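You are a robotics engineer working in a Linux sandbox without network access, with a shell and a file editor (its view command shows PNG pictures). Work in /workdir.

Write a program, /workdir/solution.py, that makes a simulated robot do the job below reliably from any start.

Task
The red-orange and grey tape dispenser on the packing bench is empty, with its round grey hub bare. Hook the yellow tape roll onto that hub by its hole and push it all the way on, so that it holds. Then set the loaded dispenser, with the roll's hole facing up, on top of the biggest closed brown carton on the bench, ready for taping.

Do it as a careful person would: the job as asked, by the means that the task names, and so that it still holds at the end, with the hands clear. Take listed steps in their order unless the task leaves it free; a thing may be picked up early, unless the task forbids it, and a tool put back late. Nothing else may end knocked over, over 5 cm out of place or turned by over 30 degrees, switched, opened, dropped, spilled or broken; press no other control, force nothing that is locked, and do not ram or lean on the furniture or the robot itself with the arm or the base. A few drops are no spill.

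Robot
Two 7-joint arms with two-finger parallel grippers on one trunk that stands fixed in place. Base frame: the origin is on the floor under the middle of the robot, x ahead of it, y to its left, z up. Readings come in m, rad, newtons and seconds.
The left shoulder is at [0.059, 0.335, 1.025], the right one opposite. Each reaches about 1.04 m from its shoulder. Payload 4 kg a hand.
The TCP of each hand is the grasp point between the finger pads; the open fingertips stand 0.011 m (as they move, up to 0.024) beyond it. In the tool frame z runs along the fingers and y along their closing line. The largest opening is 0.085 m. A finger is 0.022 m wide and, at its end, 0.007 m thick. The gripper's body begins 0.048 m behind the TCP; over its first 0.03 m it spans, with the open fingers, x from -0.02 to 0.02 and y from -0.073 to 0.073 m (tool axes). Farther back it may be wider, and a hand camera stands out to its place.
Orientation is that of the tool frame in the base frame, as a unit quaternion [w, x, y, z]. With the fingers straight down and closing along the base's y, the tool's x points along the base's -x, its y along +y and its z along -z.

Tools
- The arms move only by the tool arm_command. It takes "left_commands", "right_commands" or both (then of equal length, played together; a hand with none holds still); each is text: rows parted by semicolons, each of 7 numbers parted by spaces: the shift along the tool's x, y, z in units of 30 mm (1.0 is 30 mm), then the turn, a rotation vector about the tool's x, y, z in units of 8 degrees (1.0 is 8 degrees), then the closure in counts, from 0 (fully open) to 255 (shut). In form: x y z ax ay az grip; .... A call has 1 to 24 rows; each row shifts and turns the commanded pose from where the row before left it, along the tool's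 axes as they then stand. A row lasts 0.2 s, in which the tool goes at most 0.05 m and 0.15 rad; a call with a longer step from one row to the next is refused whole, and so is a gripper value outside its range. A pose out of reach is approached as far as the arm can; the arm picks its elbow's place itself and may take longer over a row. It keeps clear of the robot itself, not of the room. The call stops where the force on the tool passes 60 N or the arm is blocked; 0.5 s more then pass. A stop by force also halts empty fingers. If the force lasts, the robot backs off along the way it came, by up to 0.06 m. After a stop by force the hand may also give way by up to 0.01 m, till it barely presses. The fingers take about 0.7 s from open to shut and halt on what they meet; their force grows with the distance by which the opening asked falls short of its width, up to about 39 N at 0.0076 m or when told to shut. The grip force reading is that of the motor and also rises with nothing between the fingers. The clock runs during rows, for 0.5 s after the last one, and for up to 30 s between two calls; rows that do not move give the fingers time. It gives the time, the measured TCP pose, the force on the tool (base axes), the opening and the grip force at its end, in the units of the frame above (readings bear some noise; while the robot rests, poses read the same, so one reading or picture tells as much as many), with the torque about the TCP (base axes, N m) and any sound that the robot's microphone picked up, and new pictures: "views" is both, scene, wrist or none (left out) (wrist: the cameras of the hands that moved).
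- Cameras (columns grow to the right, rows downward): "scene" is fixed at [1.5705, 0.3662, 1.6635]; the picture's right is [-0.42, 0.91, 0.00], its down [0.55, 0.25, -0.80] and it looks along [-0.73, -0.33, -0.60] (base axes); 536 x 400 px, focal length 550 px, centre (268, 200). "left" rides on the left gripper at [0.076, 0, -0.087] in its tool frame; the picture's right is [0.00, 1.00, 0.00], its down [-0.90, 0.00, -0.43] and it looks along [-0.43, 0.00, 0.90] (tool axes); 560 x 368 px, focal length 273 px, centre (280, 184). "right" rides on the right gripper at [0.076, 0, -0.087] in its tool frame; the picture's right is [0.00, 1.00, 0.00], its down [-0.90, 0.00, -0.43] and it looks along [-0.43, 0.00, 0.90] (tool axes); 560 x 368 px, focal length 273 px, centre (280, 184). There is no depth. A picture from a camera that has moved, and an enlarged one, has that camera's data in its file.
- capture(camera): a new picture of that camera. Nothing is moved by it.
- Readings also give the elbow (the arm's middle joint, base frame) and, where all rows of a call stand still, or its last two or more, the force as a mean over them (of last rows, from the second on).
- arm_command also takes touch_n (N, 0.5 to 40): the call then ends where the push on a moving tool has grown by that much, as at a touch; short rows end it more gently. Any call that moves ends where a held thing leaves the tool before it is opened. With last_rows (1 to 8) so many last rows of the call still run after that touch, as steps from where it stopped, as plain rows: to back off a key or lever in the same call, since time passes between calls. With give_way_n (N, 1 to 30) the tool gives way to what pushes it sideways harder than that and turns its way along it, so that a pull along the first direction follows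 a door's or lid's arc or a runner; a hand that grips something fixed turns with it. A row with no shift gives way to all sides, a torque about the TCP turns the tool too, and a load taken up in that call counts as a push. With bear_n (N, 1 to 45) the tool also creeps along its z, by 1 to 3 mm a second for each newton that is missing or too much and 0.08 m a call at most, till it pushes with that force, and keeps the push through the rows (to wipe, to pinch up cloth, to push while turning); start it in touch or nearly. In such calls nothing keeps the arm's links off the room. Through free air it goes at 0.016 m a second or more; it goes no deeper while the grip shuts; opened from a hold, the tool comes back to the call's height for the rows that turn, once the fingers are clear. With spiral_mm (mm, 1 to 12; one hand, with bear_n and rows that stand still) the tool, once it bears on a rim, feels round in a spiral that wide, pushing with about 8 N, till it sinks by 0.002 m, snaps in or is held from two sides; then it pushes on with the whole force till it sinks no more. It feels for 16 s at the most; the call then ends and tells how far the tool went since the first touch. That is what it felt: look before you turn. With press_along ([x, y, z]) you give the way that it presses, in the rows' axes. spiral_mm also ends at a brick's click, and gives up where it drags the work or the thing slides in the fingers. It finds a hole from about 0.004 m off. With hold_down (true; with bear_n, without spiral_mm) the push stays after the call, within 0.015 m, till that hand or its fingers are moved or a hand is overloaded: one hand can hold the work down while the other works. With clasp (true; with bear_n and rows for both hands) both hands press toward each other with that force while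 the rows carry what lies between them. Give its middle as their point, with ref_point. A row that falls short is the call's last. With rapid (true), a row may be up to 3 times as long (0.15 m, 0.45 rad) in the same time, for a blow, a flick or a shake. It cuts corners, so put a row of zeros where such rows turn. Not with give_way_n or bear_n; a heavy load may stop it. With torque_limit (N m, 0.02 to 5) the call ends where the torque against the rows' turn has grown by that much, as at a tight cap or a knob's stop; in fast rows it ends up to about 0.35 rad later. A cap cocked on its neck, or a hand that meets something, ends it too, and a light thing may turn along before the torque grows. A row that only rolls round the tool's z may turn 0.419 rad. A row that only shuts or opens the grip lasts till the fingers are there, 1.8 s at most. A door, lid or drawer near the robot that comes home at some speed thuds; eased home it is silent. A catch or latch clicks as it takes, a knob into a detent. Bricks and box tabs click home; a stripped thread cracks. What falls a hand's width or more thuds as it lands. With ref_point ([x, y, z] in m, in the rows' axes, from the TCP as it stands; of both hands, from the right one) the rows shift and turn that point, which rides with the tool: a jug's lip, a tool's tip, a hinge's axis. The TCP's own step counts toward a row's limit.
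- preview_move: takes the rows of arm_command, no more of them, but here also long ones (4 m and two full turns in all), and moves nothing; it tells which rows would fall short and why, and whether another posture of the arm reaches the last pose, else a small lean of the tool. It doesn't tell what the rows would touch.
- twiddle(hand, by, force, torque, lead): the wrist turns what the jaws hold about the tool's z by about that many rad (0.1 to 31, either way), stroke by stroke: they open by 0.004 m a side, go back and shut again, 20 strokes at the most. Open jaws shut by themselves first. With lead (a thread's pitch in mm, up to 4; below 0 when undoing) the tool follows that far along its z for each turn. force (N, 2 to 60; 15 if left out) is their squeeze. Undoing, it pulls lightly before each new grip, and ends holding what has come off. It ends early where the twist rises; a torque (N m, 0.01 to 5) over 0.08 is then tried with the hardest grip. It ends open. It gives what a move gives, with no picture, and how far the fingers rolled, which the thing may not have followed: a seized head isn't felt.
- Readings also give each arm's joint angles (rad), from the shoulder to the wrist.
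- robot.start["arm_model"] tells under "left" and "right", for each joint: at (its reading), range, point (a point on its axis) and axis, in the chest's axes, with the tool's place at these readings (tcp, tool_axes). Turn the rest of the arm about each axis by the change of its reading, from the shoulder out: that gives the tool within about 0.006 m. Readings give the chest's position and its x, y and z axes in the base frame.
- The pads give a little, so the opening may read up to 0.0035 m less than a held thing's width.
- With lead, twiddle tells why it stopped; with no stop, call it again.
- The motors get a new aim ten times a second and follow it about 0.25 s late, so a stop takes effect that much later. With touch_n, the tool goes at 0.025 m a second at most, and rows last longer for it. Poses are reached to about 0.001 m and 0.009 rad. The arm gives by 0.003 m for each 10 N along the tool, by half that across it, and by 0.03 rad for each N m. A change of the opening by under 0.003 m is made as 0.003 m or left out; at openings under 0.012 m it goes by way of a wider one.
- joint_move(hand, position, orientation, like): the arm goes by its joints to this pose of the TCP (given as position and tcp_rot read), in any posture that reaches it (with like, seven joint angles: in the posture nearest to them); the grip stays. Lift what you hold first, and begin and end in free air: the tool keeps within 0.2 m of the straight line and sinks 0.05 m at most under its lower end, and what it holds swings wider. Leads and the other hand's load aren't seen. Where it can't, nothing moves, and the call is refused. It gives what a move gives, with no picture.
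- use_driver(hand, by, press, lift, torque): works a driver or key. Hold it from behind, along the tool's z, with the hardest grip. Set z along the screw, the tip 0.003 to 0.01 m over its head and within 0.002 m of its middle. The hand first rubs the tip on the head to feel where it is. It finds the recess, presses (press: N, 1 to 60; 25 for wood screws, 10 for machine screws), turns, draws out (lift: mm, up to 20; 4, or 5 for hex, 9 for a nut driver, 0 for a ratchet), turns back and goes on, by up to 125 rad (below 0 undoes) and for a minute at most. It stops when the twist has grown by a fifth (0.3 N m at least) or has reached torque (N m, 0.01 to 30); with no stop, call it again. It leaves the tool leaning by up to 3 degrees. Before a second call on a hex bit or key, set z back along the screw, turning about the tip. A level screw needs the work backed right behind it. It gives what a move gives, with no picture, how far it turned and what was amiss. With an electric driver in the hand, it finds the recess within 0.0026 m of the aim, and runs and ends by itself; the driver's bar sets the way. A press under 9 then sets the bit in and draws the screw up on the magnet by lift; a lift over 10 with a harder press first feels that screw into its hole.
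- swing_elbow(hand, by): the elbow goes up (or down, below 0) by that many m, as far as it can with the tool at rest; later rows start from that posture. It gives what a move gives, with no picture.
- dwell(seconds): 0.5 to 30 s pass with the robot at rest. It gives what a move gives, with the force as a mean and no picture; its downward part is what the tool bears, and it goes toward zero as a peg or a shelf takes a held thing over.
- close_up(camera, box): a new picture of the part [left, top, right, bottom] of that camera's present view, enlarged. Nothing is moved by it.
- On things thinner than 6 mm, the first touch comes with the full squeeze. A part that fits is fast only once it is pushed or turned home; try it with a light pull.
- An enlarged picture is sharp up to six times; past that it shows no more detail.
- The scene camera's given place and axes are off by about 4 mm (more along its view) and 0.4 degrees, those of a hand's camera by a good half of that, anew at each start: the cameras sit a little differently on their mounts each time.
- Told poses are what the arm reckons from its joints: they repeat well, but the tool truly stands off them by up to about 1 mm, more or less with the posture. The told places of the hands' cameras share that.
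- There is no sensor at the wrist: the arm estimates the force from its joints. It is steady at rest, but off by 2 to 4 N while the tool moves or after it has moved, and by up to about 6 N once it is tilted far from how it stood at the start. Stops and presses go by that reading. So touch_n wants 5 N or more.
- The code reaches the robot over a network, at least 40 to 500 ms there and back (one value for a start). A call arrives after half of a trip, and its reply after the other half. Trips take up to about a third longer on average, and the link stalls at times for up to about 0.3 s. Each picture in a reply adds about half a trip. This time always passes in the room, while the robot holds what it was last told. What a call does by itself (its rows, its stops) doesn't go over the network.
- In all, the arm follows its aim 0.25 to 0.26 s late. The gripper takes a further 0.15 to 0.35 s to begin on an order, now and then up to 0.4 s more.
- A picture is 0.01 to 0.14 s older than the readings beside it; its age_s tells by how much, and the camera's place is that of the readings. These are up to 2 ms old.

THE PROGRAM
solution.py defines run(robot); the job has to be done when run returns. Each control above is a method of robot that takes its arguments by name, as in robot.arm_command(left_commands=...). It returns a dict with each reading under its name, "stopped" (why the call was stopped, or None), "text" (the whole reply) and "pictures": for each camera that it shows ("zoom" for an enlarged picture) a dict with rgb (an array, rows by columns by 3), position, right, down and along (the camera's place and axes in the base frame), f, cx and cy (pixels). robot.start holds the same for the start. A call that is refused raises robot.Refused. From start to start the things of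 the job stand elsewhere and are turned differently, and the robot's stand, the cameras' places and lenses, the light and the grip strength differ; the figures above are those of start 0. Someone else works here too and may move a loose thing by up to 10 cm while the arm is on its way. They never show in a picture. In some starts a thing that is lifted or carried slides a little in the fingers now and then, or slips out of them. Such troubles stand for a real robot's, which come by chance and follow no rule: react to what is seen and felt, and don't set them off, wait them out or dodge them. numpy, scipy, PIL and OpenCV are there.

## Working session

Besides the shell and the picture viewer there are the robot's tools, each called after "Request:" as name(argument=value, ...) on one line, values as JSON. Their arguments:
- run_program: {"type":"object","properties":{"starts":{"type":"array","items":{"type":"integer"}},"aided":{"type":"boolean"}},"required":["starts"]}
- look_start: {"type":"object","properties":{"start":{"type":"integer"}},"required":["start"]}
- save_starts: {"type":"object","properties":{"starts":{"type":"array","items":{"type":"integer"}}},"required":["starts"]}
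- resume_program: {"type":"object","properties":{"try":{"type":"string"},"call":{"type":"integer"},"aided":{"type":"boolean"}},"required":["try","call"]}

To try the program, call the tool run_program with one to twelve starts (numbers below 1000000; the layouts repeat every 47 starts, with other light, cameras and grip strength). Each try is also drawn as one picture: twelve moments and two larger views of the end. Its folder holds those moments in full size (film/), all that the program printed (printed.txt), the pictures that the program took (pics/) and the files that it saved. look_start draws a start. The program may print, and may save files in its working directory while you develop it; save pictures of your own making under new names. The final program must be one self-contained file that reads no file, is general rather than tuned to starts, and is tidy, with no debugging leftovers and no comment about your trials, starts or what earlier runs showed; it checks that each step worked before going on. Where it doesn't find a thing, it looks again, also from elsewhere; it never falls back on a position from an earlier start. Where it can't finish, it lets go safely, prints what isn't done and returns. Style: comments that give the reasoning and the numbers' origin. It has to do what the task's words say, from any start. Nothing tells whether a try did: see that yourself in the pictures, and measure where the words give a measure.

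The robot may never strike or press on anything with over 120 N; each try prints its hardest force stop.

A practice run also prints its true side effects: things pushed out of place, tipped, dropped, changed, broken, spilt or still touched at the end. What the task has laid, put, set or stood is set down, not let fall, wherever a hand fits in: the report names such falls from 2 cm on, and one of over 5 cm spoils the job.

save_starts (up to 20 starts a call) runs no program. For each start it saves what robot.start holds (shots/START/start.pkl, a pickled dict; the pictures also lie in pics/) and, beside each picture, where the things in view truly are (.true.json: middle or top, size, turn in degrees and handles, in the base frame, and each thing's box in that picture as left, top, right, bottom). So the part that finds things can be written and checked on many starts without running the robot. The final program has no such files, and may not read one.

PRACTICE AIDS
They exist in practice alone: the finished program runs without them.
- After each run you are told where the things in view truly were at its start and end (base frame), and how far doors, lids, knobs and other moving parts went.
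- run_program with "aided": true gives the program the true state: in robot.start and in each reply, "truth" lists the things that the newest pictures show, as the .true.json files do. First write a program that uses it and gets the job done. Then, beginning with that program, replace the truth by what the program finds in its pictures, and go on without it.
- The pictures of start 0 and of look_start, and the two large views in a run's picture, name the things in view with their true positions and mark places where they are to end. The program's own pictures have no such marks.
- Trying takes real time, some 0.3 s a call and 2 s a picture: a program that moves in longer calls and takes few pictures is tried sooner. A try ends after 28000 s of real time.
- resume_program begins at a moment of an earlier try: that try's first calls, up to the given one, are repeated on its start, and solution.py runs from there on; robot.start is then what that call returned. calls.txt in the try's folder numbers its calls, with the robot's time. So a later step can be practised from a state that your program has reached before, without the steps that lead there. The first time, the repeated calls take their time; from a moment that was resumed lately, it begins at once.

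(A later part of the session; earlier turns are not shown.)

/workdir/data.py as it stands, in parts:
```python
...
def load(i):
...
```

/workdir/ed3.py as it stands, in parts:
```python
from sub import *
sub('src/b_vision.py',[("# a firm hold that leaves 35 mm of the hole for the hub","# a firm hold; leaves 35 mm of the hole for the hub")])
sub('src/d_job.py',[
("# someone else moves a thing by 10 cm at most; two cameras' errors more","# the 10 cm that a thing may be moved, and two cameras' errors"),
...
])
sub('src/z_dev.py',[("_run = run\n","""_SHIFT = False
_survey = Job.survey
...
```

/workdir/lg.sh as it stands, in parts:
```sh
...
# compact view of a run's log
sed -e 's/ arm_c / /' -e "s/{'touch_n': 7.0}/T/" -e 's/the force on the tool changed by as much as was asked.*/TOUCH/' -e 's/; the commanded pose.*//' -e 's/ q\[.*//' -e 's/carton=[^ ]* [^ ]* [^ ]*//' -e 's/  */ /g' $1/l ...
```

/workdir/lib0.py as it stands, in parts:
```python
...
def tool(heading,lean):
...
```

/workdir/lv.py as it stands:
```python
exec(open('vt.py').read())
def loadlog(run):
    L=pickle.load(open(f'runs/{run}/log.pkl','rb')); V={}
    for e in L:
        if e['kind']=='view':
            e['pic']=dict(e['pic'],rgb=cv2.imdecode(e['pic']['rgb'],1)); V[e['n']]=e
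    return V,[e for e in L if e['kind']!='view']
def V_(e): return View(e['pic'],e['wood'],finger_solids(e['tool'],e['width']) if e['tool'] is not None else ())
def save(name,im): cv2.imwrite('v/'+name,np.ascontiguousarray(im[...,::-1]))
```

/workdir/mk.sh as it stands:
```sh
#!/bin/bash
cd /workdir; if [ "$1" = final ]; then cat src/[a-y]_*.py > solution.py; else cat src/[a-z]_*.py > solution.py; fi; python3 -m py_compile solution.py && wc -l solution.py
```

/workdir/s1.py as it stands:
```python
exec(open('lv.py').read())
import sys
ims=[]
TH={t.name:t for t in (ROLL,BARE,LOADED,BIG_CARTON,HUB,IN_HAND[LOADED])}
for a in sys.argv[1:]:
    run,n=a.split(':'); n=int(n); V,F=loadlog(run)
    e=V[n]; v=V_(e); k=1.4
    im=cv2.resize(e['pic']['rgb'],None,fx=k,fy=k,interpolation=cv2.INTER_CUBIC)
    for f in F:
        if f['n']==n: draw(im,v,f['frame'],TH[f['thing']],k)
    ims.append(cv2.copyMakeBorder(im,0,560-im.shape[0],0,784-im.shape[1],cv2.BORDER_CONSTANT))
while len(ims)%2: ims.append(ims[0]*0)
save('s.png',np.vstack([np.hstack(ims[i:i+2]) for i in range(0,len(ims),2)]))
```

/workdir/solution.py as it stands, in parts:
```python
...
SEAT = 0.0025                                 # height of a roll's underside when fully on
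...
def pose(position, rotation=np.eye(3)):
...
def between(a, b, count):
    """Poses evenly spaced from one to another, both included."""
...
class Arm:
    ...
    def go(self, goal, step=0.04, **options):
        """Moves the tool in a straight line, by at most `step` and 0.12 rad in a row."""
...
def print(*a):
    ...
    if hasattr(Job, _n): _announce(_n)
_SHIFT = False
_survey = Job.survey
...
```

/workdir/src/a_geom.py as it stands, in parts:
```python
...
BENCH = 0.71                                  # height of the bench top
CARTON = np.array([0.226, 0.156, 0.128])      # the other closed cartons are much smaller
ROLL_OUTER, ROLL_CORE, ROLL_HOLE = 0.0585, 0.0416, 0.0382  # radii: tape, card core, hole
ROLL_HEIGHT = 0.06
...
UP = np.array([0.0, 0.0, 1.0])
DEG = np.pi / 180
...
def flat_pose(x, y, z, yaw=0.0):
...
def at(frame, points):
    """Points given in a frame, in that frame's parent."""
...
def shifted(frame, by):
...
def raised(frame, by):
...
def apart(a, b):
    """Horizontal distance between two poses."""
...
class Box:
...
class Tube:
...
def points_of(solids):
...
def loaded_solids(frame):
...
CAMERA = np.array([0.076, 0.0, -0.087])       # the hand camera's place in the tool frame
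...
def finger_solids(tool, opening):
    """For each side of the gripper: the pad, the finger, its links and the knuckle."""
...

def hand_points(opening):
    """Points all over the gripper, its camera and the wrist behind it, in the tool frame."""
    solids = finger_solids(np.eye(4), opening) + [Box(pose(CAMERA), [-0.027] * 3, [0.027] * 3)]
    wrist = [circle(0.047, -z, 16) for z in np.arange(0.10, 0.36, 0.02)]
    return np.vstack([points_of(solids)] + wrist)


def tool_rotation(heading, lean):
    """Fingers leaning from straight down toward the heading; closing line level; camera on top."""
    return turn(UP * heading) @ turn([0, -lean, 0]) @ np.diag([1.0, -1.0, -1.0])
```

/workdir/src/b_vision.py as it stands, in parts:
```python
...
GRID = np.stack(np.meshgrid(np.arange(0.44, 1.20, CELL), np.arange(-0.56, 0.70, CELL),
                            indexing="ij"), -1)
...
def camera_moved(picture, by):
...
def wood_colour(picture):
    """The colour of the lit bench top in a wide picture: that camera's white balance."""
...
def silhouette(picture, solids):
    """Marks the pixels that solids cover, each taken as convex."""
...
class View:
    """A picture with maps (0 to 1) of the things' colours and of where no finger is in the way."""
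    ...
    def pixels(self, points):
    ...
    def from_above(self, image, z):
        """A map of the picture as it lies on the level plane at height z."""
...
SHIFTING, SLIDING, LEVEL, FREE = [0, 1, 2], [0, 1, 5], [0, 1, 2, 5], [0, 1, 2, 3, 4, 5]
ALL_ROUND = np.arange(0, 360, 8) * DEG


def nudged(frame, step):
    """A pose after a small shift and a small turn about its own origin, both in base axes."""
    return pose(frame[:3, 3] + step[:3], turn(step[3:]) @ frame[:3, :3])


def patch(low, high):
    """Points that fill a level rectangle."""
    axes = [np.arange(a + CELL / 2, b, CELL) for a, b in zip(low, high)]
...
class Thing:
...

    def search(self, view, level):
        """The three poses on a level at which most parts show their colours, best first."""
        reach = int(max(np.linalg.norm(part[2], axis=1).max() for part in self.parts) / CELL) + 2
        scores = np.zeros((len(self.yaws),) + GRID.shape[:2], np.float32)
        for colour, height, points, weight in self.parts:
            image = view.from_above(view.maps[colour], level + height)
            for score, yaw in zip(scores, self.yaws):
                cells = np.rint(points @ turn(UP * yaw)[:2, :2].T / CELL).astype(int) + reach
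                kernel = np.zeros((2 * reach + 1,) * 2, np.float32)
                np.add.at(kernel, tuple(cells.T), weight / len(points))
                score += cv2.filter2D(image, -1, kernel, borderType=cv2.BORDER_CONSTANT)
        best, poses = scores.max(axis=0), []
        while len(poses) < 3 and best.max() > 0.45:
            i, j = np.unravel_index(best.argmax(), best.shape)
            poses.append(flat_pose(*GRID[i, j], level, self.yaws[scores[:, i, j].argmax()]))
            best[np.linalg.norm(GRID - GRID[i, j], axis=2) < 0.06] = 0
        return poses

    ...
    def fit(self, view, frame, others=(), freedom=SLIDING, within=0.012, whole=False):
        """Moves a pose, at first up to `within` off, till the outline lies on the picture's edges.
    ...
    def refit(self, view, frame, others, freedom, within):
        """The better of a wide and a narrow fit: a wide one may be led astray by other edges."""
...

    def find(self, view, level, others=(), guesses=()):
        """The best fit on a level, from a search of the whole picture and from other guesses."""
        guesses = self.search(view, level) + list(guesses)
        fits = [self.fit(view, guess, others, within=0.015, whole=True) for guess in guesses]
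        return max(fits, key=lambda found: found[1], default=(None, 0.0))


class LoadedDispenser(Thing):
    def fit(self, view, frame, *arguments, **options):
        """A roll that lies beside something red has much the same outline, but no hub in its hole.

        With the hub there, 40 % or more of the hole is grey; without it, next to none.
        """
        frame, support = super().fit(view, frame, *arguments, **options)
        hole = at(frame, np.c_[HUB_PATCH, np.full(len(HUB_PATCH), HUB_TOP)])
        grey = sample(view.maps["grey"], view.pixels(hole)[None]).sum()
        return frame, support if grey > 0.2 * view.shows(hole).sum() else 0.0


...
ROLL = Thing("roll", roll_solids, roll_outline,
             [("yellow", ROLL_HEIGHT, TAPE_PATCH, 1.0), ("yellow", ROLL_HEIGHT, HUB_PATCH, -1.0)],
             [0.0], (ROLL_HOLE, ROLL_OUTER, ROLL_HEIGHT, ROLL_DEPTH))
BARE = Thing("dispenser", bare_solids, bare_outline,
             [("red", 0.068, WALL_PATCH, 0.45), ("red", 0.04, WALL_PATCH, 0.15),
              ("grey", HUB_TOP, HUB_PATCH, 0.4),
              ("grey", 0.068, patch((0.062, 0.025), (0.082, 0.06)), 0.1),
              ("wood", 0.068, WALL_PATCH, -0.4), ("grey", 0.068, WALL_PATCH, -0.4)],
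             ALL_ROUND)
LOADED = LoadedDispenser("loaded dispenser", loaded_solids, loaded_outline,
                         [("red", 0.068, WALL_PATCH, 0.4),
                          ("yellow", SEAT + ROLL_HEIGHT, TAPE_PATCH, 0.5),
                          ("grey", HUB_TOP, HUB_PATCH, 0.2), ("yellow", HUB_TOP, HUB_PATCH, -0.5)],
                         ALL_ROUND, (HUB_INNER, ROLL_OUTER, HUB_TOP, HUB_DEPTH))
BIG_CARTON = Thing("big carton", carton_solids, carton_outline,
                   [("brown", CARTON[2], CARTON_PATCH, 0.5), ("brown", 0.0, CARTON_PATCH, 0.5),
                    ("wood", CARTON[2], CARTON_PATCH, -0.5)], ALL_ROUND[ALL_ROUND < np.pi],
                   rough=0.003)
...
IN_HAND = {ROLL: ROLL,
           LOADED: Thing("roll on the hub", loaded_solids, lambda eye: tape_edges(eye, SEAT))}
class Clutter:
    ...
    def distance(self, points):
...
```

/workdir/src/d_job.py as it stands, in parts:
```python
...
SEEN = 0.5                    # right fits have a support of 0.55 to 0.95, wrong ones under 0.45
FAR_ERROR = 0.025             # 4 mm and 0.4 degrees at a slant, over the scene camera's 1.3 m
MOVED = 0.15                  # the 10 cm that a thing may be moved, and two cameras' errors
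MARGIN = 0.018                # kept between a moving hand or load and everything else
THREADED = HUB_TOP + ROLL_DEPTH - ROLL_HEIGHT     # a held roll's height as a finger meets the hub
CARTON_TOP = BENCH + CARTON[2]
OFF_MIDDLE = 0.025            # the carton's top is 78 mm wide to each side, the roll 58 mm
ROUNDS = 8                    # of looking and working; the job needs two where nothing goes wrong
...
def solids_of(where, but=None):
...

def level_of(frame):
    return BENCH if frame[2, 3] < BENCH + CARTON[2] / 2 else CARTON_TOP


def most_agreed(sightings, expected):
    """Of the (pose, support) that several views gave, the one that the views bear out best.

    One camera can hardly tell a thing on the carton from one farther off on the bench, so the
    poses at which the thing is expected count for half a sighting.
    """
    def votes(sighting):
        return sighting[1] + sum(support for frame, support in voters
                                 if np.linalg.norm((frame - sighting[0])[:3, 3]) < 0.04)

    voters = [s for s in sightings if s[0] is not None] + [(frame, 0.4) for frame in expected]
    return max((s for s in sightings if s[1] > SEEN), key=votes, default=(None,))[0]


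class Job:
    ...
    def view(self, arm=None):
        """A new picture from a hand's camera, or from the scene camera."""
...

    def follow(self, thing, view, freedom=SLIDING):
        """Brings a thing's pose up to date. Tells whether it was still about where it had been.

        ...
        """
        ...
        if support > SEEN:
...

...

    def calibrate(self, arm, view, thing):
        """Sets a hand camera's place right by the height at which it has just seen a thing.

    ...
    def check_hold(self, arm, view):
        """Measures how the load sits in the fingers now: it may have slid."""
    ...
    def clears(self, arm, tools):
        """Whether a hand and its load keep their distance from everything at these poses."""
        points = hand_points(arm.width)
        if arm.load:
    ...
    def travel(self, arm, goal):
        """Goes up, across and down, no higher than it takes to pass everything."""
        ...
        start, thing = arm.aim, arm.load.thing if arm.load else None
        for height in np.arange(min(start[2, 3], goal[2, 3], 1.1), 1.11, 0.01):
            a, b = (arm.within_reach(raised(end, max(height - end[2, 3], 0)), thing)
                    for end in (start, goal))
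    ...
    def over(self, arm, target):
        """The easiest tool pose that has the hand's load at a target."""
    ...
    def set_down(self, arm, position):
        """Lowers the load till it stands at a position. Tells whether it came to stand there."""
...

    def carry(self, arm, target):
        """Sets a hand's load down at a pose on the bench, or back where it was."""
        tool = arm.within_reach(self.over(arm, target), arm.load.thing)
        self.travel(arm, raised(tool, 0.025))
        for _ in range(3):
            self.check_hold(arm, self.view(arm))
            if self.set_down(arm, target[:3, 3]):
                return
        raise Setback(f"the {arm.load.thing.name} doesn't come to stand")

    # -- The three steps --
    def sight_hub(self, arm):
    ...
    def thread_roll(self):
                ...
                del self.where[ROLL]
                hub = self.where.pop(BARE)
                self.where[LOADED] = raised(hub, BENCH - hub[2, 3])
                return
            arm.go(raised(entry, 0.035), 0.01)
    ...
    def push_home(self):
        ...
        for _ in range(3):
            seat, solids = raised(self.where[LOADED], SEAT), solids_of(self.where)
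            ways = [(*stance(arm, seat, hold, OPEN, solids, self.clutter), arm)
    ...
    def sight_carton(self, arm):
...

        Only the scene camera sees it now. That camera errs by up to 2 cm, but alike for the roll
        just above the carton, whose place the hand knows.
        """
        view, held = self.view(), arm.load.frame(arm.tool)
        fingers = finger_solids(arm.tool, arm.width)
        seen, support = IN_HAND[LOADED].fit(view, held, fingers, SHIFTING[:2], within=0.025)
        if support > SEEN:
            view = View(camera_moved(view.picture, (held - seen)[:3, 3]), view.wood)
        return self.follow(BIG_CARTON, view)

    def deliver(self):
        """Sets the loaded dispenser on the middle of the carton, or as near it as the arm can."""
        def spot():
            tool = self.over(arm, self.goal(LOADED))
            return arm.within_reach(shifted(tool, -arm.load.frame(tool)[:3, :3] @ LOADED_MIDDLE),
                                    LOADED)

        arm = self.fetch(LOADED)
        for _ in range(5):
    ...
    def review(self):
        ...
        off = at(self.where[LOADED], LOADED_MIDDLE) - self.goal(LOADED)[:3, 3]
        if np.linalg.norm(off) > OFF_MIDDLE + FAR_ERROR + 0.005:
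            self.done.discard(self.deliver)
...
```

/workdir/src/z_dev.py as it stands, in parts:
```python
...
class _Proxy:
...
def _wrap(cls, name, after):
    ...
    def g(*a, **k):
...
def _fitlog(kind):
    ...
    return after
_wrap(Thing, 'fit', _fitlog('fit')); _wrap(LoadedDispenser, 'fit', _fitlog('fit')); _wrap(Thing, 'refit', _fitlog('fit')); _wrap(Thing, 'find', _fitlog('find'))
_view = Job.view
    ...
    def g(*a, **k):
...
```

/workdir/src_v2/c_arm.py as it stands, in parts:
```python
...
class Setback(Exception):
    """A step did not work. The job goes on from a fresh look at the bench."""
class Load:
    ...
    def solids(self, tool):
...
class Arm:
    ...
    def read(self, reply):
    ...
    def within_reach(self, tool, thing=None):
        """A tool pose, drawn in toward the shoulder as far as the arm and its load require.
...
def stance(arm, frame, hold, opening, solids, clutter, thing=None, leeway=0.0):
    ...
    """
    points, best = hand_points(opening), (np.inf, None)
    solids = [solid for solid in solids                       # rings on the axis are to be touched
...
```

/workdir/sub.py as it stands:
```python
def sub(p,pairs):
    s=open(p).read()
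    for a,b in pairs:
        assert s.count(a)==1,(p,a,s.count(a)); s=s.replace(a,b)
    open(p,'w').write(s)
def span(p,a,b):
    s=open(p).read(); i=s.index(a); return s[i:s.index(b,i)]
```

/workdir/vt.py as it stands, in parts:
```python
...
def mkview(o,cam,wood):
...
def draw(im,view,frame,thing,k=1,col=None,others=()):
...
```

```bash
cd /workdir; python3 dg.py 037; grep -E "capture|carton q|Setback" runs/037_start1017/log.txt | sed -e 's/ roll=.*//' -e 's/ dispenser=.*//' -e 's/  */ /g' -e 's/tilt 0.0//' | grep -v '^\[' | head -24
```

```text
037_start1015 STtlPDMtdltdlS hubs 1 snap 1 push [20] tilt 0.8 F5.0  []
037_start1017 STtlPDtUdlSDtdlS hubs 1 snap 1 push [20] tilt 1.0 F4.1 carton[50]0.46 carton[83]0.56 ['Setback: the big carton is no longer where it was']
 find [3] big carton q0.72 [ 0.7109 -0.3227 0.71 ] yaw 145  err [-4.1 -2.7 0. ]
 find [5] big carton q0.43 [0.9815 0.4063 0.71 ] yaw 0  err [266.5 726.3 -0. ]
 find [7] big carton q0.76 [ 0.7158 -0.3201 0.71 ] yaw 145  err [ 0.8 -0.1 -0. ]
 find [10] big carton q0.73 [ 0.7109 -0.3227 0.71 ] yaw 145  err [-4.1 -2.7 -0. ]
 find [39] big carton q0.72 [ 0.7112 -0.3228 0.71 ] yaw 145  err [-3.8 -2.8 -0. ]
 fit [50] big carton q0.46 [ 0.7182 -0.3193 0.71 ] yaw 145  err [ 3.2 0.7 -0. ]
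 find [51] big carton q0.46 [0.9421 0.3793 0.71 ] yaw 89  err [227.1 699.3 -0. ]
 find [53] big carton q0.43 [0.9814 0.407 0.71 ] yaw -0  err [266.4 727. -0. ]
Setback: the big carton is no longer where it was
 find [65] big carton q0.70 [ 0.748 -0.294 0.71 ] yaw 144  err [-4. -2. 0.]
 find [67] big carton q0.46 [0.9815 0.406 0.71 ] yaw -0  err [229.5 698. 0. ]
 find [69] big carton q0.84 [ 0.7523 -0.2919 0.71 ] yaw 144  err [ 0.3 0.1 -0. ]
 find [72] big carton q0.69 [ 0.7479 -0.2938 0.71 ] yaw 144  err [-4.1 -1.8 -0. ]
 fit [83] big carton q0.56 [ 0.7548 -0.2913 0.71 ] yaw 144  err [ 2.8 0.7 -0. ]
 find [90] big carton q0.66 [ 0.7478 -0.2943 0.71 ] yaw 144  err [-4.2 -2.3 -0. ]
 find [92] big carton q0.45 [0.9814 0.4066 0.71 ] yaw -0  err [229.4 698.6 -0. ]
 find [94] big carton q0.77 [ 0.7519 -0.2922 0.71 ] yaw 144  err [-0.1 -0.2 -0. ]
```

```bash
cd /workdir; sed -n '/== deliver/,/\[66\]/p' runs/037_start1017/log.txt | sed -e 's/ arm_c / /' -e "s/{'touch_n': 7.0}/T/" -e 's/the force on the tool changed by as much as was asked.*/TOUCH/' -e 's/roll=[^ ]* [^ ]* [^ ]*//' -e 's/  */ /g' | grep -v 'find' | cut -c1-170 | sed -n '12,48p'; python3 s1.py 037_start1017:50 037_start1017:53
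```

```text
[46] t90.1 right r6 p[0.8343, -0.164, 0.9325] F[0.3, 0.0, -3.2] w0.0307 q[0.3, 1.0, 0.2, 0.7, -0.2, 1.0, 0.1]
[47] t92.8 right r10 p[0.6955, -0.3667, 0.9361] F[1.4, -0.2, -2.8] w0.0307 q[0.1, 0.6, 0.2, 1.5, -0.3, 0.6, 0.3]
[49] capture right dispenser=[0.719, -0.313, 0.9]/-24.0/1 carton=[0.715, -0.32, 0.775]/-35.0/0
 fit [49] roll on the hub q1.00 [ 0.7006 -0.3235 0.8615] yaw -23 tilt 1.0 err [-0.1 2. 0.5]
[50] capture scene dispenser=[0.719, -0.313, 0.9]/-24.0/1 carton=[0.715, -0.32, 0.775]/-35.0/0
 fit [50] roll on the hub q0.99 [ 0.6937 -0.3281 0.8615] yaw -23 tilt 1.0 err [-7. -2.6 0.5]
 fit [50] big carton q0.46 [ 0.7182 -0.3193 0.71 ] yaw 145 tilt 0.0 err [ 3.2 0.7 -0. ]
[51] capture scene dispenser=[0.719, -0.313, 0.9]/-24.0/1 carton=[0.715, -0.32, 0.775]/-35.0/0
[53] capture left dispenser=[0.718, -0.313, 0.9]/-24.0/1 carton=[0.715, -0.32, 0.775]/-35.0/0
Setback: the big carton is no longer where it was
== stand_back
== stand_back
== unload
[54] t100.1 right r10 p[0.834, -0.1649, 0.9298] F[0.8, 0.6, -2.5] w0.0307 q[0.3, 1.0, 0.2, 0.8, -0.2, 1.0, 0.1]
[55] t101.8 right r5 p[0.8347, -0.164, 0.8117] F[0.2, 0.5, -4.1] w0.0307 q[0.3, 1.1, 0.2, 0.9, -0.2, 0.7, 0.1]
[57] capture right dispenser=[0.847, -0.106, 0.776]/-13.0/0 carton=[0.756, -0.284, 0.775]/-35.0/0
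 fit [57] roll on the hub q0.98 [ 0.8318 -0.1198 0.7371] yaw -13 tilt 0.2 err [-0.3 1.2 1.1]
== set_down
[58] t104.1 right r1 p[0.8333, -0.164, 0.8031] F[-0.1, -0.4, -1.7] w0.0307 q[0.3, 1.1, 0.2, 0.9, -0.2, 0.7, 0.1]
[59] t106.4 right r12 T p[0.8328, -0.1628, 0.7878] F[-0.1, 2.3, -1.6] w0.0307 q[0.3, 1.1, 0.2, 0.9, -0.2, 0.7, 0.1]
 ! stopped in row 8 (right hand): TOUCH
== let_go
[60] t107.8 right r1 p[0.8332, -0.1641, 0.7907] F[1.2, 1.1, 1.9] w0.0531 q[0.3, 1.1, 0.2, 0.9, -0.2, 0.7, 0.1]
[61] t109.3 right r4 p[0.8324, -0.1655, 0.8503] F[0.7, 0.1, -0.3] w0.0531 q[0.3, 1.0, 0.2, 0.9, -0.2, 0.8, 0.1]
[62] t110.9 right r5 p[0.8319, -0.1672, 0.9322] F[0.9, 0.8, 0.0] w0.0531 q[0.3, 1.0, 0.2, 0.8, -0.2, 1.0, 0.1]
[63] t113.8 right r9 p[0.5695, -0.3594, 1.0807] F[1.2, 0.6, 0.6] w0.0531 q[-0.8, 0.1, -0.5, 2.0, -1.0, 0.5, 1.4]
[64] t115.2 right r1 p[0.5696, -0.3592, 1.0807] F[1.2, 0.7, 0.7] w0.0851 q[-0.8, 0.1, -0.5, 2.0, -1.0, 0.5, 1.4]
== survey
[65] capture scene dispenser=[0.844, -0.108, 0.749]/-16.0/0 carton=[0.752, -0.292, 0.775]/-36.0/0
[67] capture left dispenser=[0.844, -0.108, 0.749]/-16.0/0 carton=[0.752, -0.292, 0.775]/-36.0/0
[69] capture right dispenser=[0.844, -0.108, 0.749]/-16.0/0 carton=[0.752, -0.292, 0.775]/-36.0/0
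== deliver
== take
[70] t131.1 right r11 p[0.8445, -0.1625, 0.8427] F[-0.6, 0.7, 1.2] w0.0851 q[0.1, 1.2, 0.0, 0.7, -0.3, 1.0, 0.7]
[71] t132.6 right r1 p[0.8445, -0.1625, 0.8426] F[-0.7, 1.0, 0.8] w0.0531 q[0.1, 1.2, 0.0, 0.7, -0.3, 1.0, 0.7]
[72] capture scene dispenser=[0.844, -0.108, 0.749]/-16.0/0 carton=[0.752, -0.292, 0.775]/-36.0/0
[74] capture right dispenser=[0.844, -0.108, 0.749]/-16.0/0 carton=[0.752, -0.292, 0.775]/-36.0/0
```

View /workdir/v/s.png

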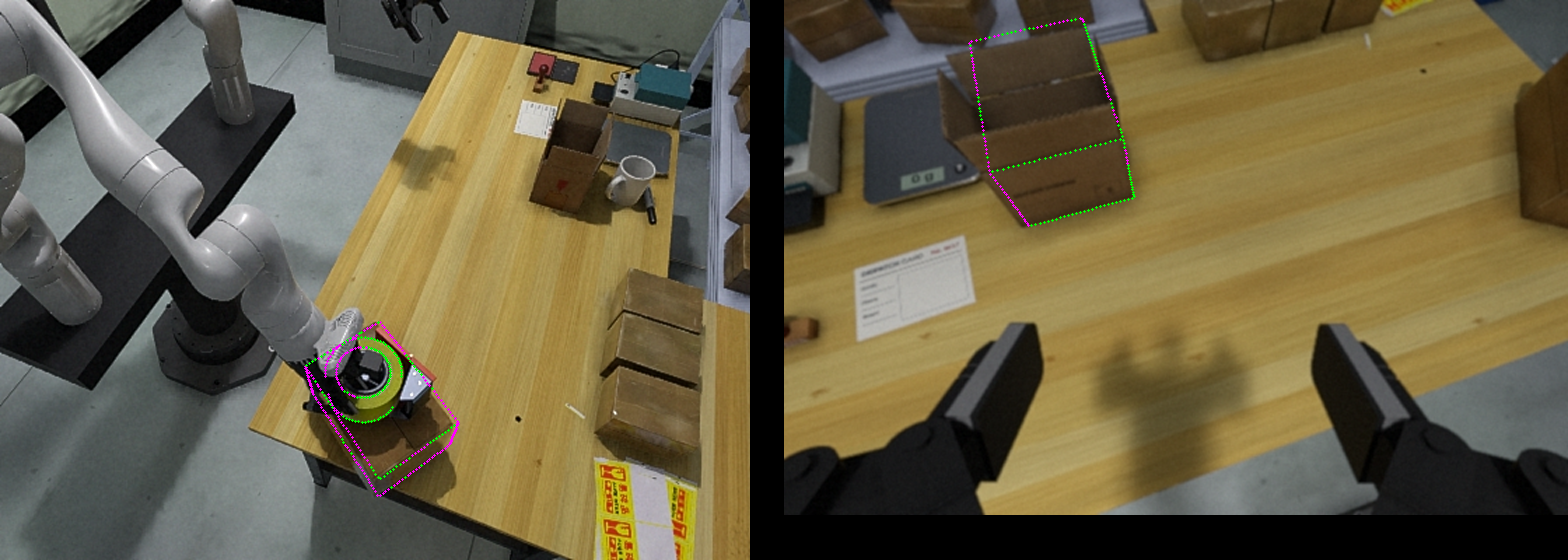

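```bash
cd /workdir; ls runs/037_start1017/film; sed -n '50,58p' runs/037_start1017/calls.txt | cut -c1-300; cp solution.py dev_tmp.py; cat >> solution.py <<'EOF'

def run(robot):
    import builtins
    a = Arm(robot, 'right'); a.opening = 0
    goal = pose([0.834, -0.1649, 0.9298], a.tool[:3, :3])
    for p in between(a.tool, goal, 5)[1:]:
        a.go(p, 0.025)
        T = {t['name']: t['centre'] for t in robot.capture(camera='scene')['truth']}
        builtins.print(np.round(a.tool[:3, 3], 3), T.get('big carton'), T.get('tape dispenser'))
EOF
```

```text
00_0s.png
01_26s.png
02_36s.png
03_54s.png
04_70s.png
05_81s.png
06_94s.png
07_100s.png
08_115s.png
09_141s.png
10_154s.png
11_167s.png
50 94.3 s capture
51 94.8 s capture
52 96.5 s dwell
53 96.6 s capture
54 100.1 s arm_command
55 101.8 s arm_command
56 102.9 s dwell
57 103.0 s capture
58 104.1 s arm_command
```

Request:
resume_program(try="037_start1017", call=53, aided=true)

```text
start 1017: the program ran to its end; ended at 103 s after 8 calls; force stops 0; side effects: dispenser hub is still touched; dispenser roll is still touched; picture: runs/038_start1017/film.png
truly, at the start (base frame, m): dispenser hub middle [0.83, -0.119, 0.743], turned to -0.0 degrees (shut 0.0, open 360.0); tape dispenser middle [0.845, -0.104, 0.749], turned -13.0 degrees; big carton middle [0.715, -0.32, 0.775], turned -35.0 degrees
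truly, at the end (base frame, m): dispenser hub middle [0.839, -0.122, 0.889], turned to -4.7 degrees (shut 0.0, open 360.0); tape dispenser middle [0.856, -0.109, 0.895], turned -20.0 degrees; big carton middle [0.715, -0.32, 0.775], turned -35.0 degrees; wide tape roll middle [0.839, -0.122, 0.889], turned -121.0 degrees; paper strip middle [1.065, -0.167, 0.711], its own corners [[1.045, -0.163, 0.71], [1.082, -0.177, 0.71], [1.085, -0.172, 0.71], [1.048, -0.157, 0.71]], 100% lying open; packing carton front flap middle [0.87, 0.415, 0.87], turned to 6.0 degrees (shut -90.0, open 60.0); small carton middle [1.174, -0.147, 0.755], turned -90.0 degrees; small carton middle [1.17, -0.028, 0.755], turned -91.0 degrees; fragile label middle [1.151, -0.286, 0.713], turned -79.0 degrees; sheet end middle [1.172, -0.241, 0.712], turned to 0.0 degrees (shut -120.0, open 120.0); packing carton right flap middle [0.93, 0.33, 0.866], turned to 5.0 degrees (shut -90.0, open 60.0); packing carton left flap middle [0.93, 0.5, 0.866], turned to 7.0 degrees (shut -90.0, open 60.0); label sheet middle [1.189, -0.324, 0.712], turned -79.0 degrees; label sheet middle [1.188, -0.329, 0.712], turned -86.0 degrees
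truly, parts that move: dispenser hub turns from 0 (shut) to 360 (open) degrees: -0 at the start, -4.7 to 0.9 on the way, -4.7 at the end; packing carton front flap turns from -90 (shut) to 60 (open) degrees: 6 at the start, 6 to 6 on the way, 6 at the end; packing carton right flap turns from -90 (shut) to 60 (open) degrees: 5 at the start, 5 to 5 on the way, 5 at the end; packing carton left flap turns from -90 (shut) to 60 (open) degrees: 7 at the start, 7 to 7 on the way, 7 at the end; packing carton back flap turns from -90 (shut) to 60 (open) degrees: 4 at the start, 4 to 4 on the way, 4 at the end; sheet end turns from -120 (shut) to 120 (open) degrees: 0 at the start, 0 to 0 on the way, 0 at the end; sheet end turns from -120 (shut) to 120 (open) degrees: 0 at the start, 0 to 0 on the way, 0 at the end; sheet end turns from -120 (shut) to 120 (open) degrees: -0 at the start, -0 to -0 on the way, -0 at the end
[ 0.73  -0.318  0.934] [0.715, -0.32, 0.775] [0.753, -0.262, 0.899]
[ 0.766 -0.266  0.934] [0.715, -0.32, 0.775] [0.788, -0.21, 0.898]
[ 0.8   -0.216  0.932] [0.715, -0.32, 0.775] [0.822, -0.16, 0.897]
[ 0.835 -0.166  0.931] [0.715, -0.32, 0.775] [0.856, -0.109, 0.895]
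```

```bash
cd /workdir; ./mk.sh; cat > u5.py <<'EOF'
exec(open('lv.py').read())
import sys,glob
def hand_solids(tool,opening):
    return finger_solids(tool,opening)+[Box(tool@pose(CAMERA),[-0.027]*3,[0.027]*3),Tube(tool@pose(-0.36*UP),0,0.047,0.26)]
rows=[]
for d in sorted(glob.glob('runs/02[35]_*')+glob.glob('runs/03[347]_*')):
    V,F=loadlog(d[5:])
    for f in F:
        if f['thing']=='big carton' and f['kind']=='fit':
            e=V[f['n']]; h=V[max(k for k in V if k<f['n'])]
            if e['cam']!='scene' or not e['loads']: continue
            v=V_(e); load=loaded_solids(e['loads'][0][1]); H=hand_solids(h['tool'],h['width']); g=f['guess']
            q0=BIG_CARTON.refit(v,g,load,SLIDING,0.02)[1]; f1,q1=BIG_CARTON.refit(v,g,load+H,SLIDING,0.02)
            wrong=[]
            for k,(dx,dy) in enumerate([(0.06,0),(-0.06,0),(0,0.06),(0,-0.06),(0.05,0.05)]):
                w,q=BIG_CARTON.refit(v,g@flat_pose(dx,dy,0),load+H,SLIDING,0.02)
                if apart(w,g)>0.025: wrong.append(q)
            rows.append((round(q1,2),round(q0,2),round(max(wrong,default=0),2),d[5:]))
for r in sorted(rows)[:7]: print(*r)
a=np.array([r[:3] for r in rows]); print(len(a),np.median(a,0),np.sort(a[:,2])[-12:])
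EOF
python3 u5.py
```

```text
1357 solution.py
0.53 0.48 0.32 037_start1017
0.57 0.57 0.56 033_start145
0.6 0.54 0.36 037_start1017
0.6 0.62 0.41 025_start72
0.62 0.59 0.36 025_start71
0.7 0.69 0.38 025_start69
0.72 0.7 0.45 034_start87
46 [0.82 0.81 0.47] [0.5  0.51 0.52 0.52 0.55 0.56 0.57 0.58 0.61 0.62 0.64 0.71]
```

```bash
cd /workdir; cat > ed4.py <<'EOF'
from sub import *
sub('src/a_geom.py',[
(span('src/a_geom.py','def hand_points','def tool_rotation'),
'''def hand_solids(tool, opening):
    """The gripper, its camera and the wrist behind it."""
    return (finger_solids(tool, opening) + [Box(tool @ pose(CAMERA), [-0.027] * 3, [0.027] * 3)]
            + [Tube(tool @ pose(-back * UP), 0, 0.047, 0.02) for back in np.arange(0.12, 0.36, 0.02)])


'''),
])
sub('src/b_vision.py',[
('''    def search(self, view, level):
        """The three poses on a level at which most parts show their colours, best first."""
''','''    def search(self, view, level, around):
        """The three poses on a level at which most parts show their colours, best first."""
'''),
('''        best, poses = scores.max(axis=0), []
''','''        best, poses = scores.max(axis=0), []
        if around is not None:
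            best[np.linalg.norm(GRID - around[:2, 3], axis=2) > MOVED] = 0
'''),
(span('src/b_vision.py','    def find(self','class LoadedDispenser'),
'''    def find(self, view, level, others=(), guesses=(), around=None):
        """The best fit on a level, from a search of the whole bench and from other guesses."""
        guesses = self.search(view, level, around) + list(guesses)
        fits = [self.fit(view, guess, others, within=0.015, whole=True) for guess in guesses]
        return max(fits, key=lambda found: found[1], default=(None, 0.0))

    def find_again(self, view, before, others):
        """The best fit no farther from an earlier pose than someone may have moved the thing."""
        return self.find(view, level_of(before), others, [before], before)


'''),
('''ALL_ROUND = np.arange(0, 360, 8) * DEG

''','''ALL_ROUND = np.arange(0, 360, 8) * DEG
FAR_ERROR = 0.025             # 4 mm and 0.4 degrees at a slant, over the scene camera's 1.3 m
MOVED = 0.15                  # the 10 cm that a thing may be moved, and two cameras' errors


def level_of(frame):
    """What a thing stands on: the bench or the carton."""
    return BENCH if frame[2, 3] < BENCH + CARTON[2] / 2 else CARTON_TOP

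'''),
])
sub('src/a_geom.py',[('''ROLL_OUTER, ROLL_CORE''','''CARTON_TOP = BENCH + CARTON[2]
ROLL_OUTER, ROLL_CORE''')])
sub('src/c_arm.py',[("points, best = hand_points(opening), (np.inf, None)","points, best = points_of(hand_solids(np.eye(4), opening)), (np.inf, None)")])
P='src/d_job.py'
sub(P,[
('''FAR_ERROR = 0.025             # 4 mm and 0.4 degrees at a slant, over the scene camera's 1.3 m
MOVED = 0.15                  # the 10 cm that a thing may be moved, and two cameras' errors
''',''),
('CARTON_TOP = BENCH + CARTON[2]\n',''),
(span(P,'def level_of','def most_agreed'),''),
("points = hand_points(arm.width)","points = points_of(hand_solids(np.eye(4), arm.width))"),
(span(P,'    def follow(self','    def calibrate'),
'''    def screens(self, thing):
        """What may hide a thing from a camera: the other things, held or not."""
        held = [solid for arm in self.arms if arm.load for solid in arm.load.solids(arm.tool)]
        return solids_of(self.where, but=thing) + held

    def follow(self, thing, view, freedom=SLIDING):
        """Brings a thing's pose up to date. Tells whether it was still about where it had been.

        If the given view doesn't show it there, the scene camera and the free hands look for it.
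        """
        before = self.where[thing]
        frame, support = thing.refit(view, before, self.screens(thing), freedom, 0.02)
        if support > SEEN:
            self.where[thing] = frame
            return apart(frame, before) < FAR_ERROR
        for arm in [None] + [arm for arm in self.arms if not arm.load]:
            frame, support = thing.find_again(self.view(arm), before, self.screens(thing))
            if support > SEEN and apart(frame, before) < FAR_ERROR:
                return True
            if support > SEEN:
                self.where[thing] = frame
                return False
        raise Setback(f"the {thing.name} is no longer where it was")

    def glance(self, view):
        """Notes what a scene view shows to have been moved. Tells whether all is as it was.

        A thing that a hand hides too much keeps the pose in which it was last seen.
        """
        hands = [solid for arm in self.arms for solid in hand_solids(arm.tool, arm.width)]
        unmoved = True
        for thing, before in self.where.items():
            frame, support = thing.find_again(view, before, self.screens(thing) + hands)
            if support > SEEN and apart(frame, before) > FAR_ERROR:
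                self.where[thing], unmoved = frame, False
        return unmoved

'''),
])
EOF
python3 ed4.py; ./mk.sh; cat > u6.py <<'EOF'
exec(open('lv.py').read())
import sys,glob
rng=np.random.default_rng(0); res=collections.Counter(); T=0
for d in sorted(glob.glob('runs/02[35]_*')+glob.glob('runs/03[347]_*')):
    V,F=loadlog(d[5:])
    for f in F:
        if f['thing']=='big carton' and f['kind']=='fit':
            e=V[f['n']]; h=V[max(k for k in V if k<f['n'])]
            if e['cam']!='scene' or not e['loads']: continue
            v=V_(e); S=loaded_solids(e['loads'][0][1])+hand_solids(h['tool'],h['width']); g=f['guess']
            t=time.time(); w,q=BIG_CARTON.find_again(v,g,S); T=max(T,time.time()-t)
            res['same',q>SEEN,bool(apart(w,g)<0.025)]+=1
            if q<0.6 or apart(w,g)>0.025: print(d,round(q,2),round(apart(w,g),3))
            a=rng.uniform(0,7); b=shifted(g,rng.uniform(.05,.1)*np.array([np.cos(a),np.sin(a),0]))
            w,q=BIG_CARTON.find_again(v,b,S); res['moved',q>SEEN,bool(apart(w,g)<0.025)]+=1
print(res,T)
EOF
python3 u6.py
```

```text
1370 solution.py
runs/025_start72 0.6 0.004
runs/033_start145 0.56 0.028
runs/037_start1017 0.53 0.006
Counter({('same', np.True_, True): 45, ('moved', np.True_, True): 31, ('moved', np.False_, False): 11, ('moved', np.True_, False): 3, ('same', np.True_, False): 1, ('moved', np.False_, True): 1}) 2.4853830337524414
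```

```bash
cd /workdir; cat > u7.py <<'EOF'
exec(open('lv.py').read())
import glob
ims=[]
for run in ['033_start145','025_start72','025_start71','037_start1017']:
    V,F=loadlog(run)
    f=[f for f in F if f['thing']=='big carton' and f['kind']=='fit' and V[f['n']]['cam']=='scene'][0]
    e=V[f['n']]; h=V[max(k for k in V if k<f['n'])]; v=V_(e); S=loaded_solids(e['loads'][0][1])+hand_solids(h['tool'],h['width'])
    w,q=BIG_CARTON.fit(v,f['guess'],S,within=0.008); c=v.pixels(at(w,UP*0.09)).astype(int); k=2.5
    im=cv2.resize(np.clip(e['pic']['rgb']*1.4,0,255).astype(np.uint8),None,fx=k,fy=k,interpolation=cv2.INTER_CUBIC); draw(im,v,w,BIG_CARTON,k,others=S)
    im=cv2.copyMakeBorder(im,200,200,200,200,cv2.BORDER_CONSTANT); x,y=int(c[0]*k),int(c[1]*k); ims.append(im[y:y+400,x+25:x+375]); print(run,q)
save('s.png',np.hstack(ims))
EOF
python3 u7.py
```

```text
033_start145 0.5707964601769911
025_start72 0.5990990990990991
025_start71 0.616822429906542
037_start1017 0.5272727272727272
```

View /workdir/v/s.png

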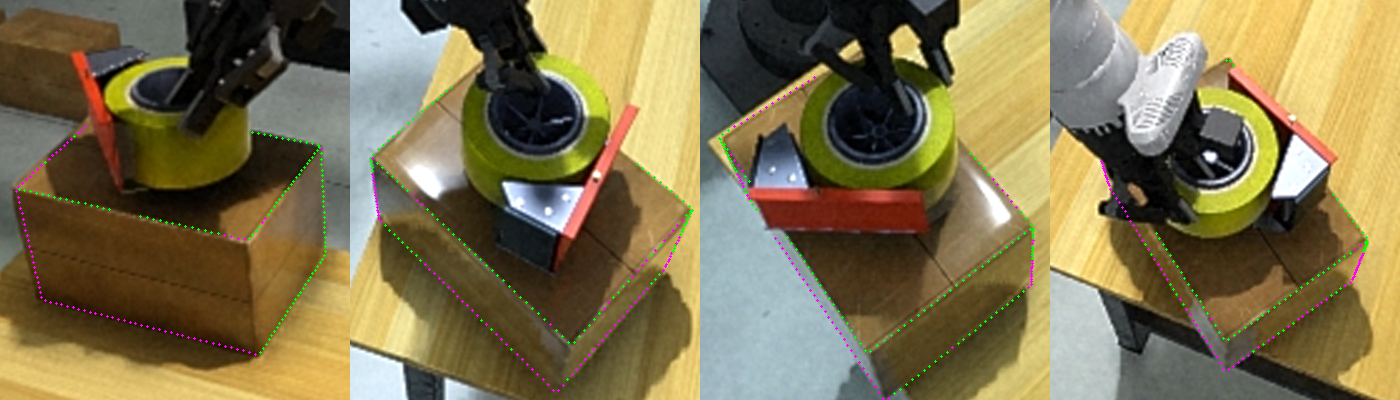

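```bash
cd /workdir; cat > ed5.py <<'EOF'
from sub import *
B='src/b_vision.py'
sub(B,[
('''    def search(self, view, level, around):
        """The three poses on a level at which most parts show their colours, best first."""
''','''    def search(self, view, level, others, around=None):
        """The three poses on a level at which most parts show their colours, best first.

        What other solids may hide counts as half there. `around` keeps the search near a pose.
        """
        hidden = 0.5 * silhouette(view.picture, others).astype(np.float32)
'''),
('''            image = view.from_above(view.maps[colour], level + height)
''','''            image = np.maximum(view.maps[colour], hidden) if weight > 0 else view.maps[colour]
            image = view.from_above(image, level + height)
'''),
(span(B,'    def find(self','class LoadedDispenser'),
'''    def best_fit(self, view, guesses, others):
        fits = [self.fit(view, guess, others, within=0.015, whole=True) for guess in guesses]
        return max(fits, key=lambda found: found[1], default=(None, 0.0))

    def find(self, view, level, others=(), guesses=()):
        """The best fit on a level, from a search of the whole bench and from other guesses."""
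        return self.best_fit(view, self.search(view, level, others) + list(guesses), others)

    def find_again(self, view, before, others):
        """The fit at an earlier pose, unless one within MOVED of that is clearly better."""
        here = self.best_fit(view, [before], others)
        there = self.best_fit(view, self.search(view, level_of(before), others, before), others)
        return there if there[1] > here[1] + 0.1 else here


'''),
])
EOF
python3 ed5.py; ./mk.sh; python3 u6.py
```

```text
1379 solution.py
runs/025_start72 0.6 0.004
runs/033_start145 0.56 0.028
runs/037_start1017 0.53 0.006
Counter({('same', np.True_, True): 45, ('moved', np.True_, True): 44, ('moved', np.True_, False): 2, ('same', np.True_, False): 1}) 2.123291015625
```

```bash
cd /workdir; cat > ed6.py <<'EOF'
from sub import *
B='src/b_vision.py'
sub(B,[("here = self.best_fit(view, [before], others)","here = self.refit(view, before, others, SLIDING, 0.02)")])
P='src/d_job.py'
sub(P,[
(span(P,'    def screens(self','    def calibrate'),
'''    def screens(self, thing):
        """What may hide a thing from a camera: the other things, held or not."""
        held = [solid for arm in self.arms if arm.load for solid in arm.load.solids(arm.tool)]
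        return solids_of(self.where, but=thing) + held

    def look_for(self, thing, view):
        """A thing's pose and support in a view from afar, in which the hands may hide it, too."""
        hands = [solid for arm in self.arms for solid in hand_solids(arm.tool, arm.width)
                 if solid.distance(view.eye) > 0.3]
        return thing.find_again(view, self.where[thing], self.screens(thing) + hands)

    def follow(self, thing, view, freedom=SLIDING):
        """Brings a thing's pose up to date. Tells whether it was still about where it had been.

        If the given view doesn't show it there, the scene camera and the free hands look for it.
        """
        before = self.where[thing]
        frame, support = thing.refit(view, before, self.screens(thing), freedom, 0.02)
        if support > SEEN:
            self.where[thing] = frame
            return apart(frame, before) < FAR_ERROR
        for arm in [None] + [arm for arm in self.arms if not arm.load]:
            frame, support = self.look_for(thing, self.view(arm))
            if support > SEEN and apart(frame, before) < FAR_ERROR:
                return True
            if support > SEEN:
                self.where[thing] = frame
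                return False
        raise Setback(f"the {thing.name} is no longer where it was")

    def glance(self):
        """Notes what the scene camera shows to have been moved, so that no hand runs into it.

        Tells whether all is as it was.
        """
        view, unmoved = self.view(), True
        for thing, before in self.where.items():
            frame, support = self.look_for(thing, view)
            if support > SEEN and apart(frame, before) > FAR_ERROR:
                self.where[thing], unmoved = frame, False
        return unmoved

'''),
('''        for height in np.arange(min(start[2, 3], goal[2, 3], 1.1), 1.11, 0.01):
''','''        lowest = (max if arm.load else min)(start[2, 3], goal[2, 3])      # a load is carried level
        for height in np.arange(min(lowest, 1.1), 1.11, 0.01):
'''),
(span(P,'    def carry(self','    # -- The three steps'),
'''    def carry(self, arm, target):
        """Sets a hand's load down at a pose on the bench, or back where it was."""
        for _ in range(4):
            tool = arm.within_reach(self.over(arm, target), arm.load.thing)
            self.travel(arm, raised(tool, CARTON[2] if apart(tool, arm.aim) > 0.05 else 0.025))
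            self.check_hold(arm, self.view(arm))
            if self.glance() and self.set_down(arm, target[:3, 3]):
                return
        raise Setback(f"the {arm.load.thing.name} doesn't come to stand")

''' if False else
'''    def carry(self, arm, target):
        """Sets a hand's load down at a pose on the bench, or back where it was."""
        for _ in range(4):
            tool = arm.within_reach(self.over(arm, target), arm.load.thing)
            self.travel(arm, raised(tool, 0.025))
            self.check_hold(arm, self.view(arm))
            if self.glance() and self.set_down(arm, target[:3, 3]):
                return
        raise Setback(f"the {arm.load.thing.name} doesn't come to stand")

'''),
(span(P,'''        Only the scene camera sees it now.''','    def deliver'),
'''        Only the scene camera sees it now. That camera errs by up to 2 cm, but alike for the roll
        just above the carton, whose place the hand knows.
        """
        view, held, before = self.view(), arm.load.frame(arm.tool), self.where[BIG_CARTON]
        fingers = finger_solids(arm.tool, arm.width)
        seen, support = IN_HAND[LOADED].fit(view, held, fingers, SHIFTING[:2], within=0.025)
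        if support > SEEN:
            view = View(camera_moved(view.picture, (held - seen)[:3, 3]), view.wood)
        frame, support = self.look_for(BIG_CARTON, view)
        # The load hides much of the top, whose edges are the plainest. So less support will do to
        # confirm the place where the carton was seen as the load was picked up.
        if support > SEEN:
            self.where[BIG_CARTON] = frame
        elif support < SEEN / 2 or apart(frame, before) > FAR_ERROR:
            raise Setback("the big carton is no longer where it was")
        return apart(frame, before) < FAR_ERROR

'''),
])
sub('src/z_dev.py',[("_wrap(Thing, 'find', _fitlog('find'))","_wrap(Thing, 'find', _fitlog('find')); _wrap(Thing, 'find_again', _fitlog('again'))")])
EOF
python3 ed6.py; ./mk.sh; python3 u6.py; awk 'length>100{print FILENAME": "FNR": "length}' src/[a-y]*.py; cat data.py | head -20; grep -n "freedom=SLIDING\|self.follow(" src/d_job.py
```

```text
1392 solution.py
runs/025_start72 0.6 0.004
runs/033_start145 0.57 0.028
runs/037_start1017 0.53 0.006
Counter({('same', np.True_, True): 45, ('moved', np.True_, True): 44, ('moved', np.True_, False): 2, ('same', np.True_, False): 1}) 2.9775662422180176
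src/a_geom.py: 181: 102
import pickle,json,numpy as np
def load(i):
    s=pickle.load(open(f'shots/{i}/start.pkl','rb')); T={}
    for c in ['scene','left','right']:
        for t in json.load(open(f'shots/{i}/pics/000_{c}.true.json'))['things']: T[t['name']]=t
    return s,T
111:    def follow(self, thing, view, freedom=SLIDING):
258:            if self.follow(thing, view, LEVEL):
329:        if not self.follow(BARE, view, LEVEL):
378:            self.follow(LOADED, view)
```

```bash
cd /workdir; cat > ed7.py <<'EOF'
from sub import *
P='src/d_job.py'
sub(P,[
(span(P,'    def follow(self','    def glance'),
'''    def follow(self, thing, view):
        """Measures a thing in a close view. Tells whether it was still about where it had been.

        If that view doesn't show it, the scene camera and the free hands look for it.
        """
        before = self.where[thing]
        frame, support = thing.refit(view, before, self.screens(thing), LEVEL, 0.02)
        if support <= SEEN:
            frame, support = self.look_for(thing, view)
        if support > SEEN:
            self.where[thing] = frame
            return apart(frame, before) < FAR_ERROR
        for arm in [None] + [arm for arm in self.arms if not arm.load]:
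            frame, support = self.look_for(thing, self.view(arm))
            if support > SEEN and apart(frame, before) < FAR_ERROR:
                return True
            if support > SEEN:
                self.where[thing] = frame
                return False
        raise Setback(f"the {thing.name} is no longer where it was")

'''),
("self.follow(thing, view, LEVEL)","self.follow(thing, view)"),
("self.follow(BARE, view, LEVEL)","self.follow(BARE, view)"),
('''        """A thing's pose and support in a view from afar, in which the hands may hide it, too."""
        hands = [solid for arm in self.arms for solid in hand_solids(arm.tool, arm.width)
                 if solid.distance(view.eye) > 0.3]
''','''        """Searches a view round a thing's last place. Returns the pose and its support."""
        hands = [solid for arm in self.arms for solid in hand_solids(arm.tool, arm.width)
                 if solid.distance(view.eye) > 0.3]           # not the hand that takes the picture
'''),
])
sub('src/a_geom.py',[(span('src/a_geom.py','    return (finger_solids(tool, opening) + [Box','def tool_rotation'),
'''    wrist = [Tube(tool @ pose(-back * UP), 0, 0.047, 0.02) for back in np.arange(0.12, 0.36, 0.02)]
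    camera = Box(tool @ pose(CAMERA), [-0.027] * 3, [0.027] * 3)
    return finger_solids(tool, opening) + [camera] + wrist


''')])
EOF
python3 ed7.py; ./mk.sh; cat > u8.py <<'EOF'
exec(open('vt.py').read())
E=collections.defaultdict(list); bad=[]
for i in sorted(int(os.path.basename(d)) for d in glob.glob('shots/*')):
    s,T=load(i); v=mkview(s,'scene',wood_colour(s['pictures']['scene'])); found={}
    for th,n in ((BARE,'dispenser hub'),(ROLL,'wide tape roll'),(BIG_CARTON,'big carton')):
        f,q=th.find(v,BENCH,solids_of(found) if th is BIG_CARTON else ())
        if q>SEEN: found[th]=f
        if n not in T: continue
        e=np.inf if f is None else np.linalg.norm(f[:2,3]-T[n]['centre'][:2])
        if q>SEEN: E[th.name].append(e)
        if q<=SEEN or e>0.03: bad.append((i,th.name[:4],round(float(q),2),round(float(e),3)))
for k,e in E.items(): print(k,len(e),np.round(np.median(e),3),np.round(np.sort(e)[-6:],3))
print(bad)
EOF
timeout 560 python3 u8.py
```

```text
1395 solution.py
dispenser 87 0.006 [0.014 0.014 0.014 0.015 0.016 0.021]
roll 45 0.007 [0.013 0.014 0.014 0.015 0.016 0.016]
big carton 90 0.006 [0.016 0.016 0.018 0.021 0.021 0.023]
[(8, 'disp', 0.22, 0.069), (102, 'disp', 0.38, 0.01), (109, 'disp', 0.42, 0.009)]
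```

```bash
cd /workdir; cat > ed8.py <<'EOF'
from sub import *
P='src/d_job.py'; B='src/b_vision.py'
sub(B,[("FAR_ERROR = 0.025             #","FAR_ERROR = 0.03              #"),
('''    return BENCH if frame[2, 3] < BENCH + CARTON[2] / 2 else CARTON_TOP

''','''    return BENCH if frame[2, 3] < BENCH + CARTON[2] / 2 else CARTON_TOP


def standing(frame):
    """A measured pose, put right onto what the thing stands on."""
    return raised(frame, level_of(frame) - frame[2, 3])

''')])
sub(P,[("OFF_MIDDLE + FAR_ERROR + 0.005","OFF_MIDDLE + FAR_ERROR"),
('''                hub = self.where.pop(BARE)
                self.where[LOADED] = raised(hub, BENCH - hub[2, 3])
''','''                self.where[LOADED] = standing(self.where.pop(BARE))
'''),
("seat, solids = raised(self.where[LOADED], SEAT), solids_of(self.where)","seat, solids = raised(standing(self.where[LOADED]), SEAT), solids_of(self.where)"),
("That camera errs by up to 2 cm, but alike","That camera errs by up to 3 cm, but alike"),
("SHIFTING[:2], within=0.025)","SHIFTING[:2], FAR_ERROR)"),
])
EOF
python3 ed8.py; ./mk.sh; sed -i "s/^_SHIFT = False/_SHIFT = [2]/" solution.py
```

```text
1399 solution.py
```

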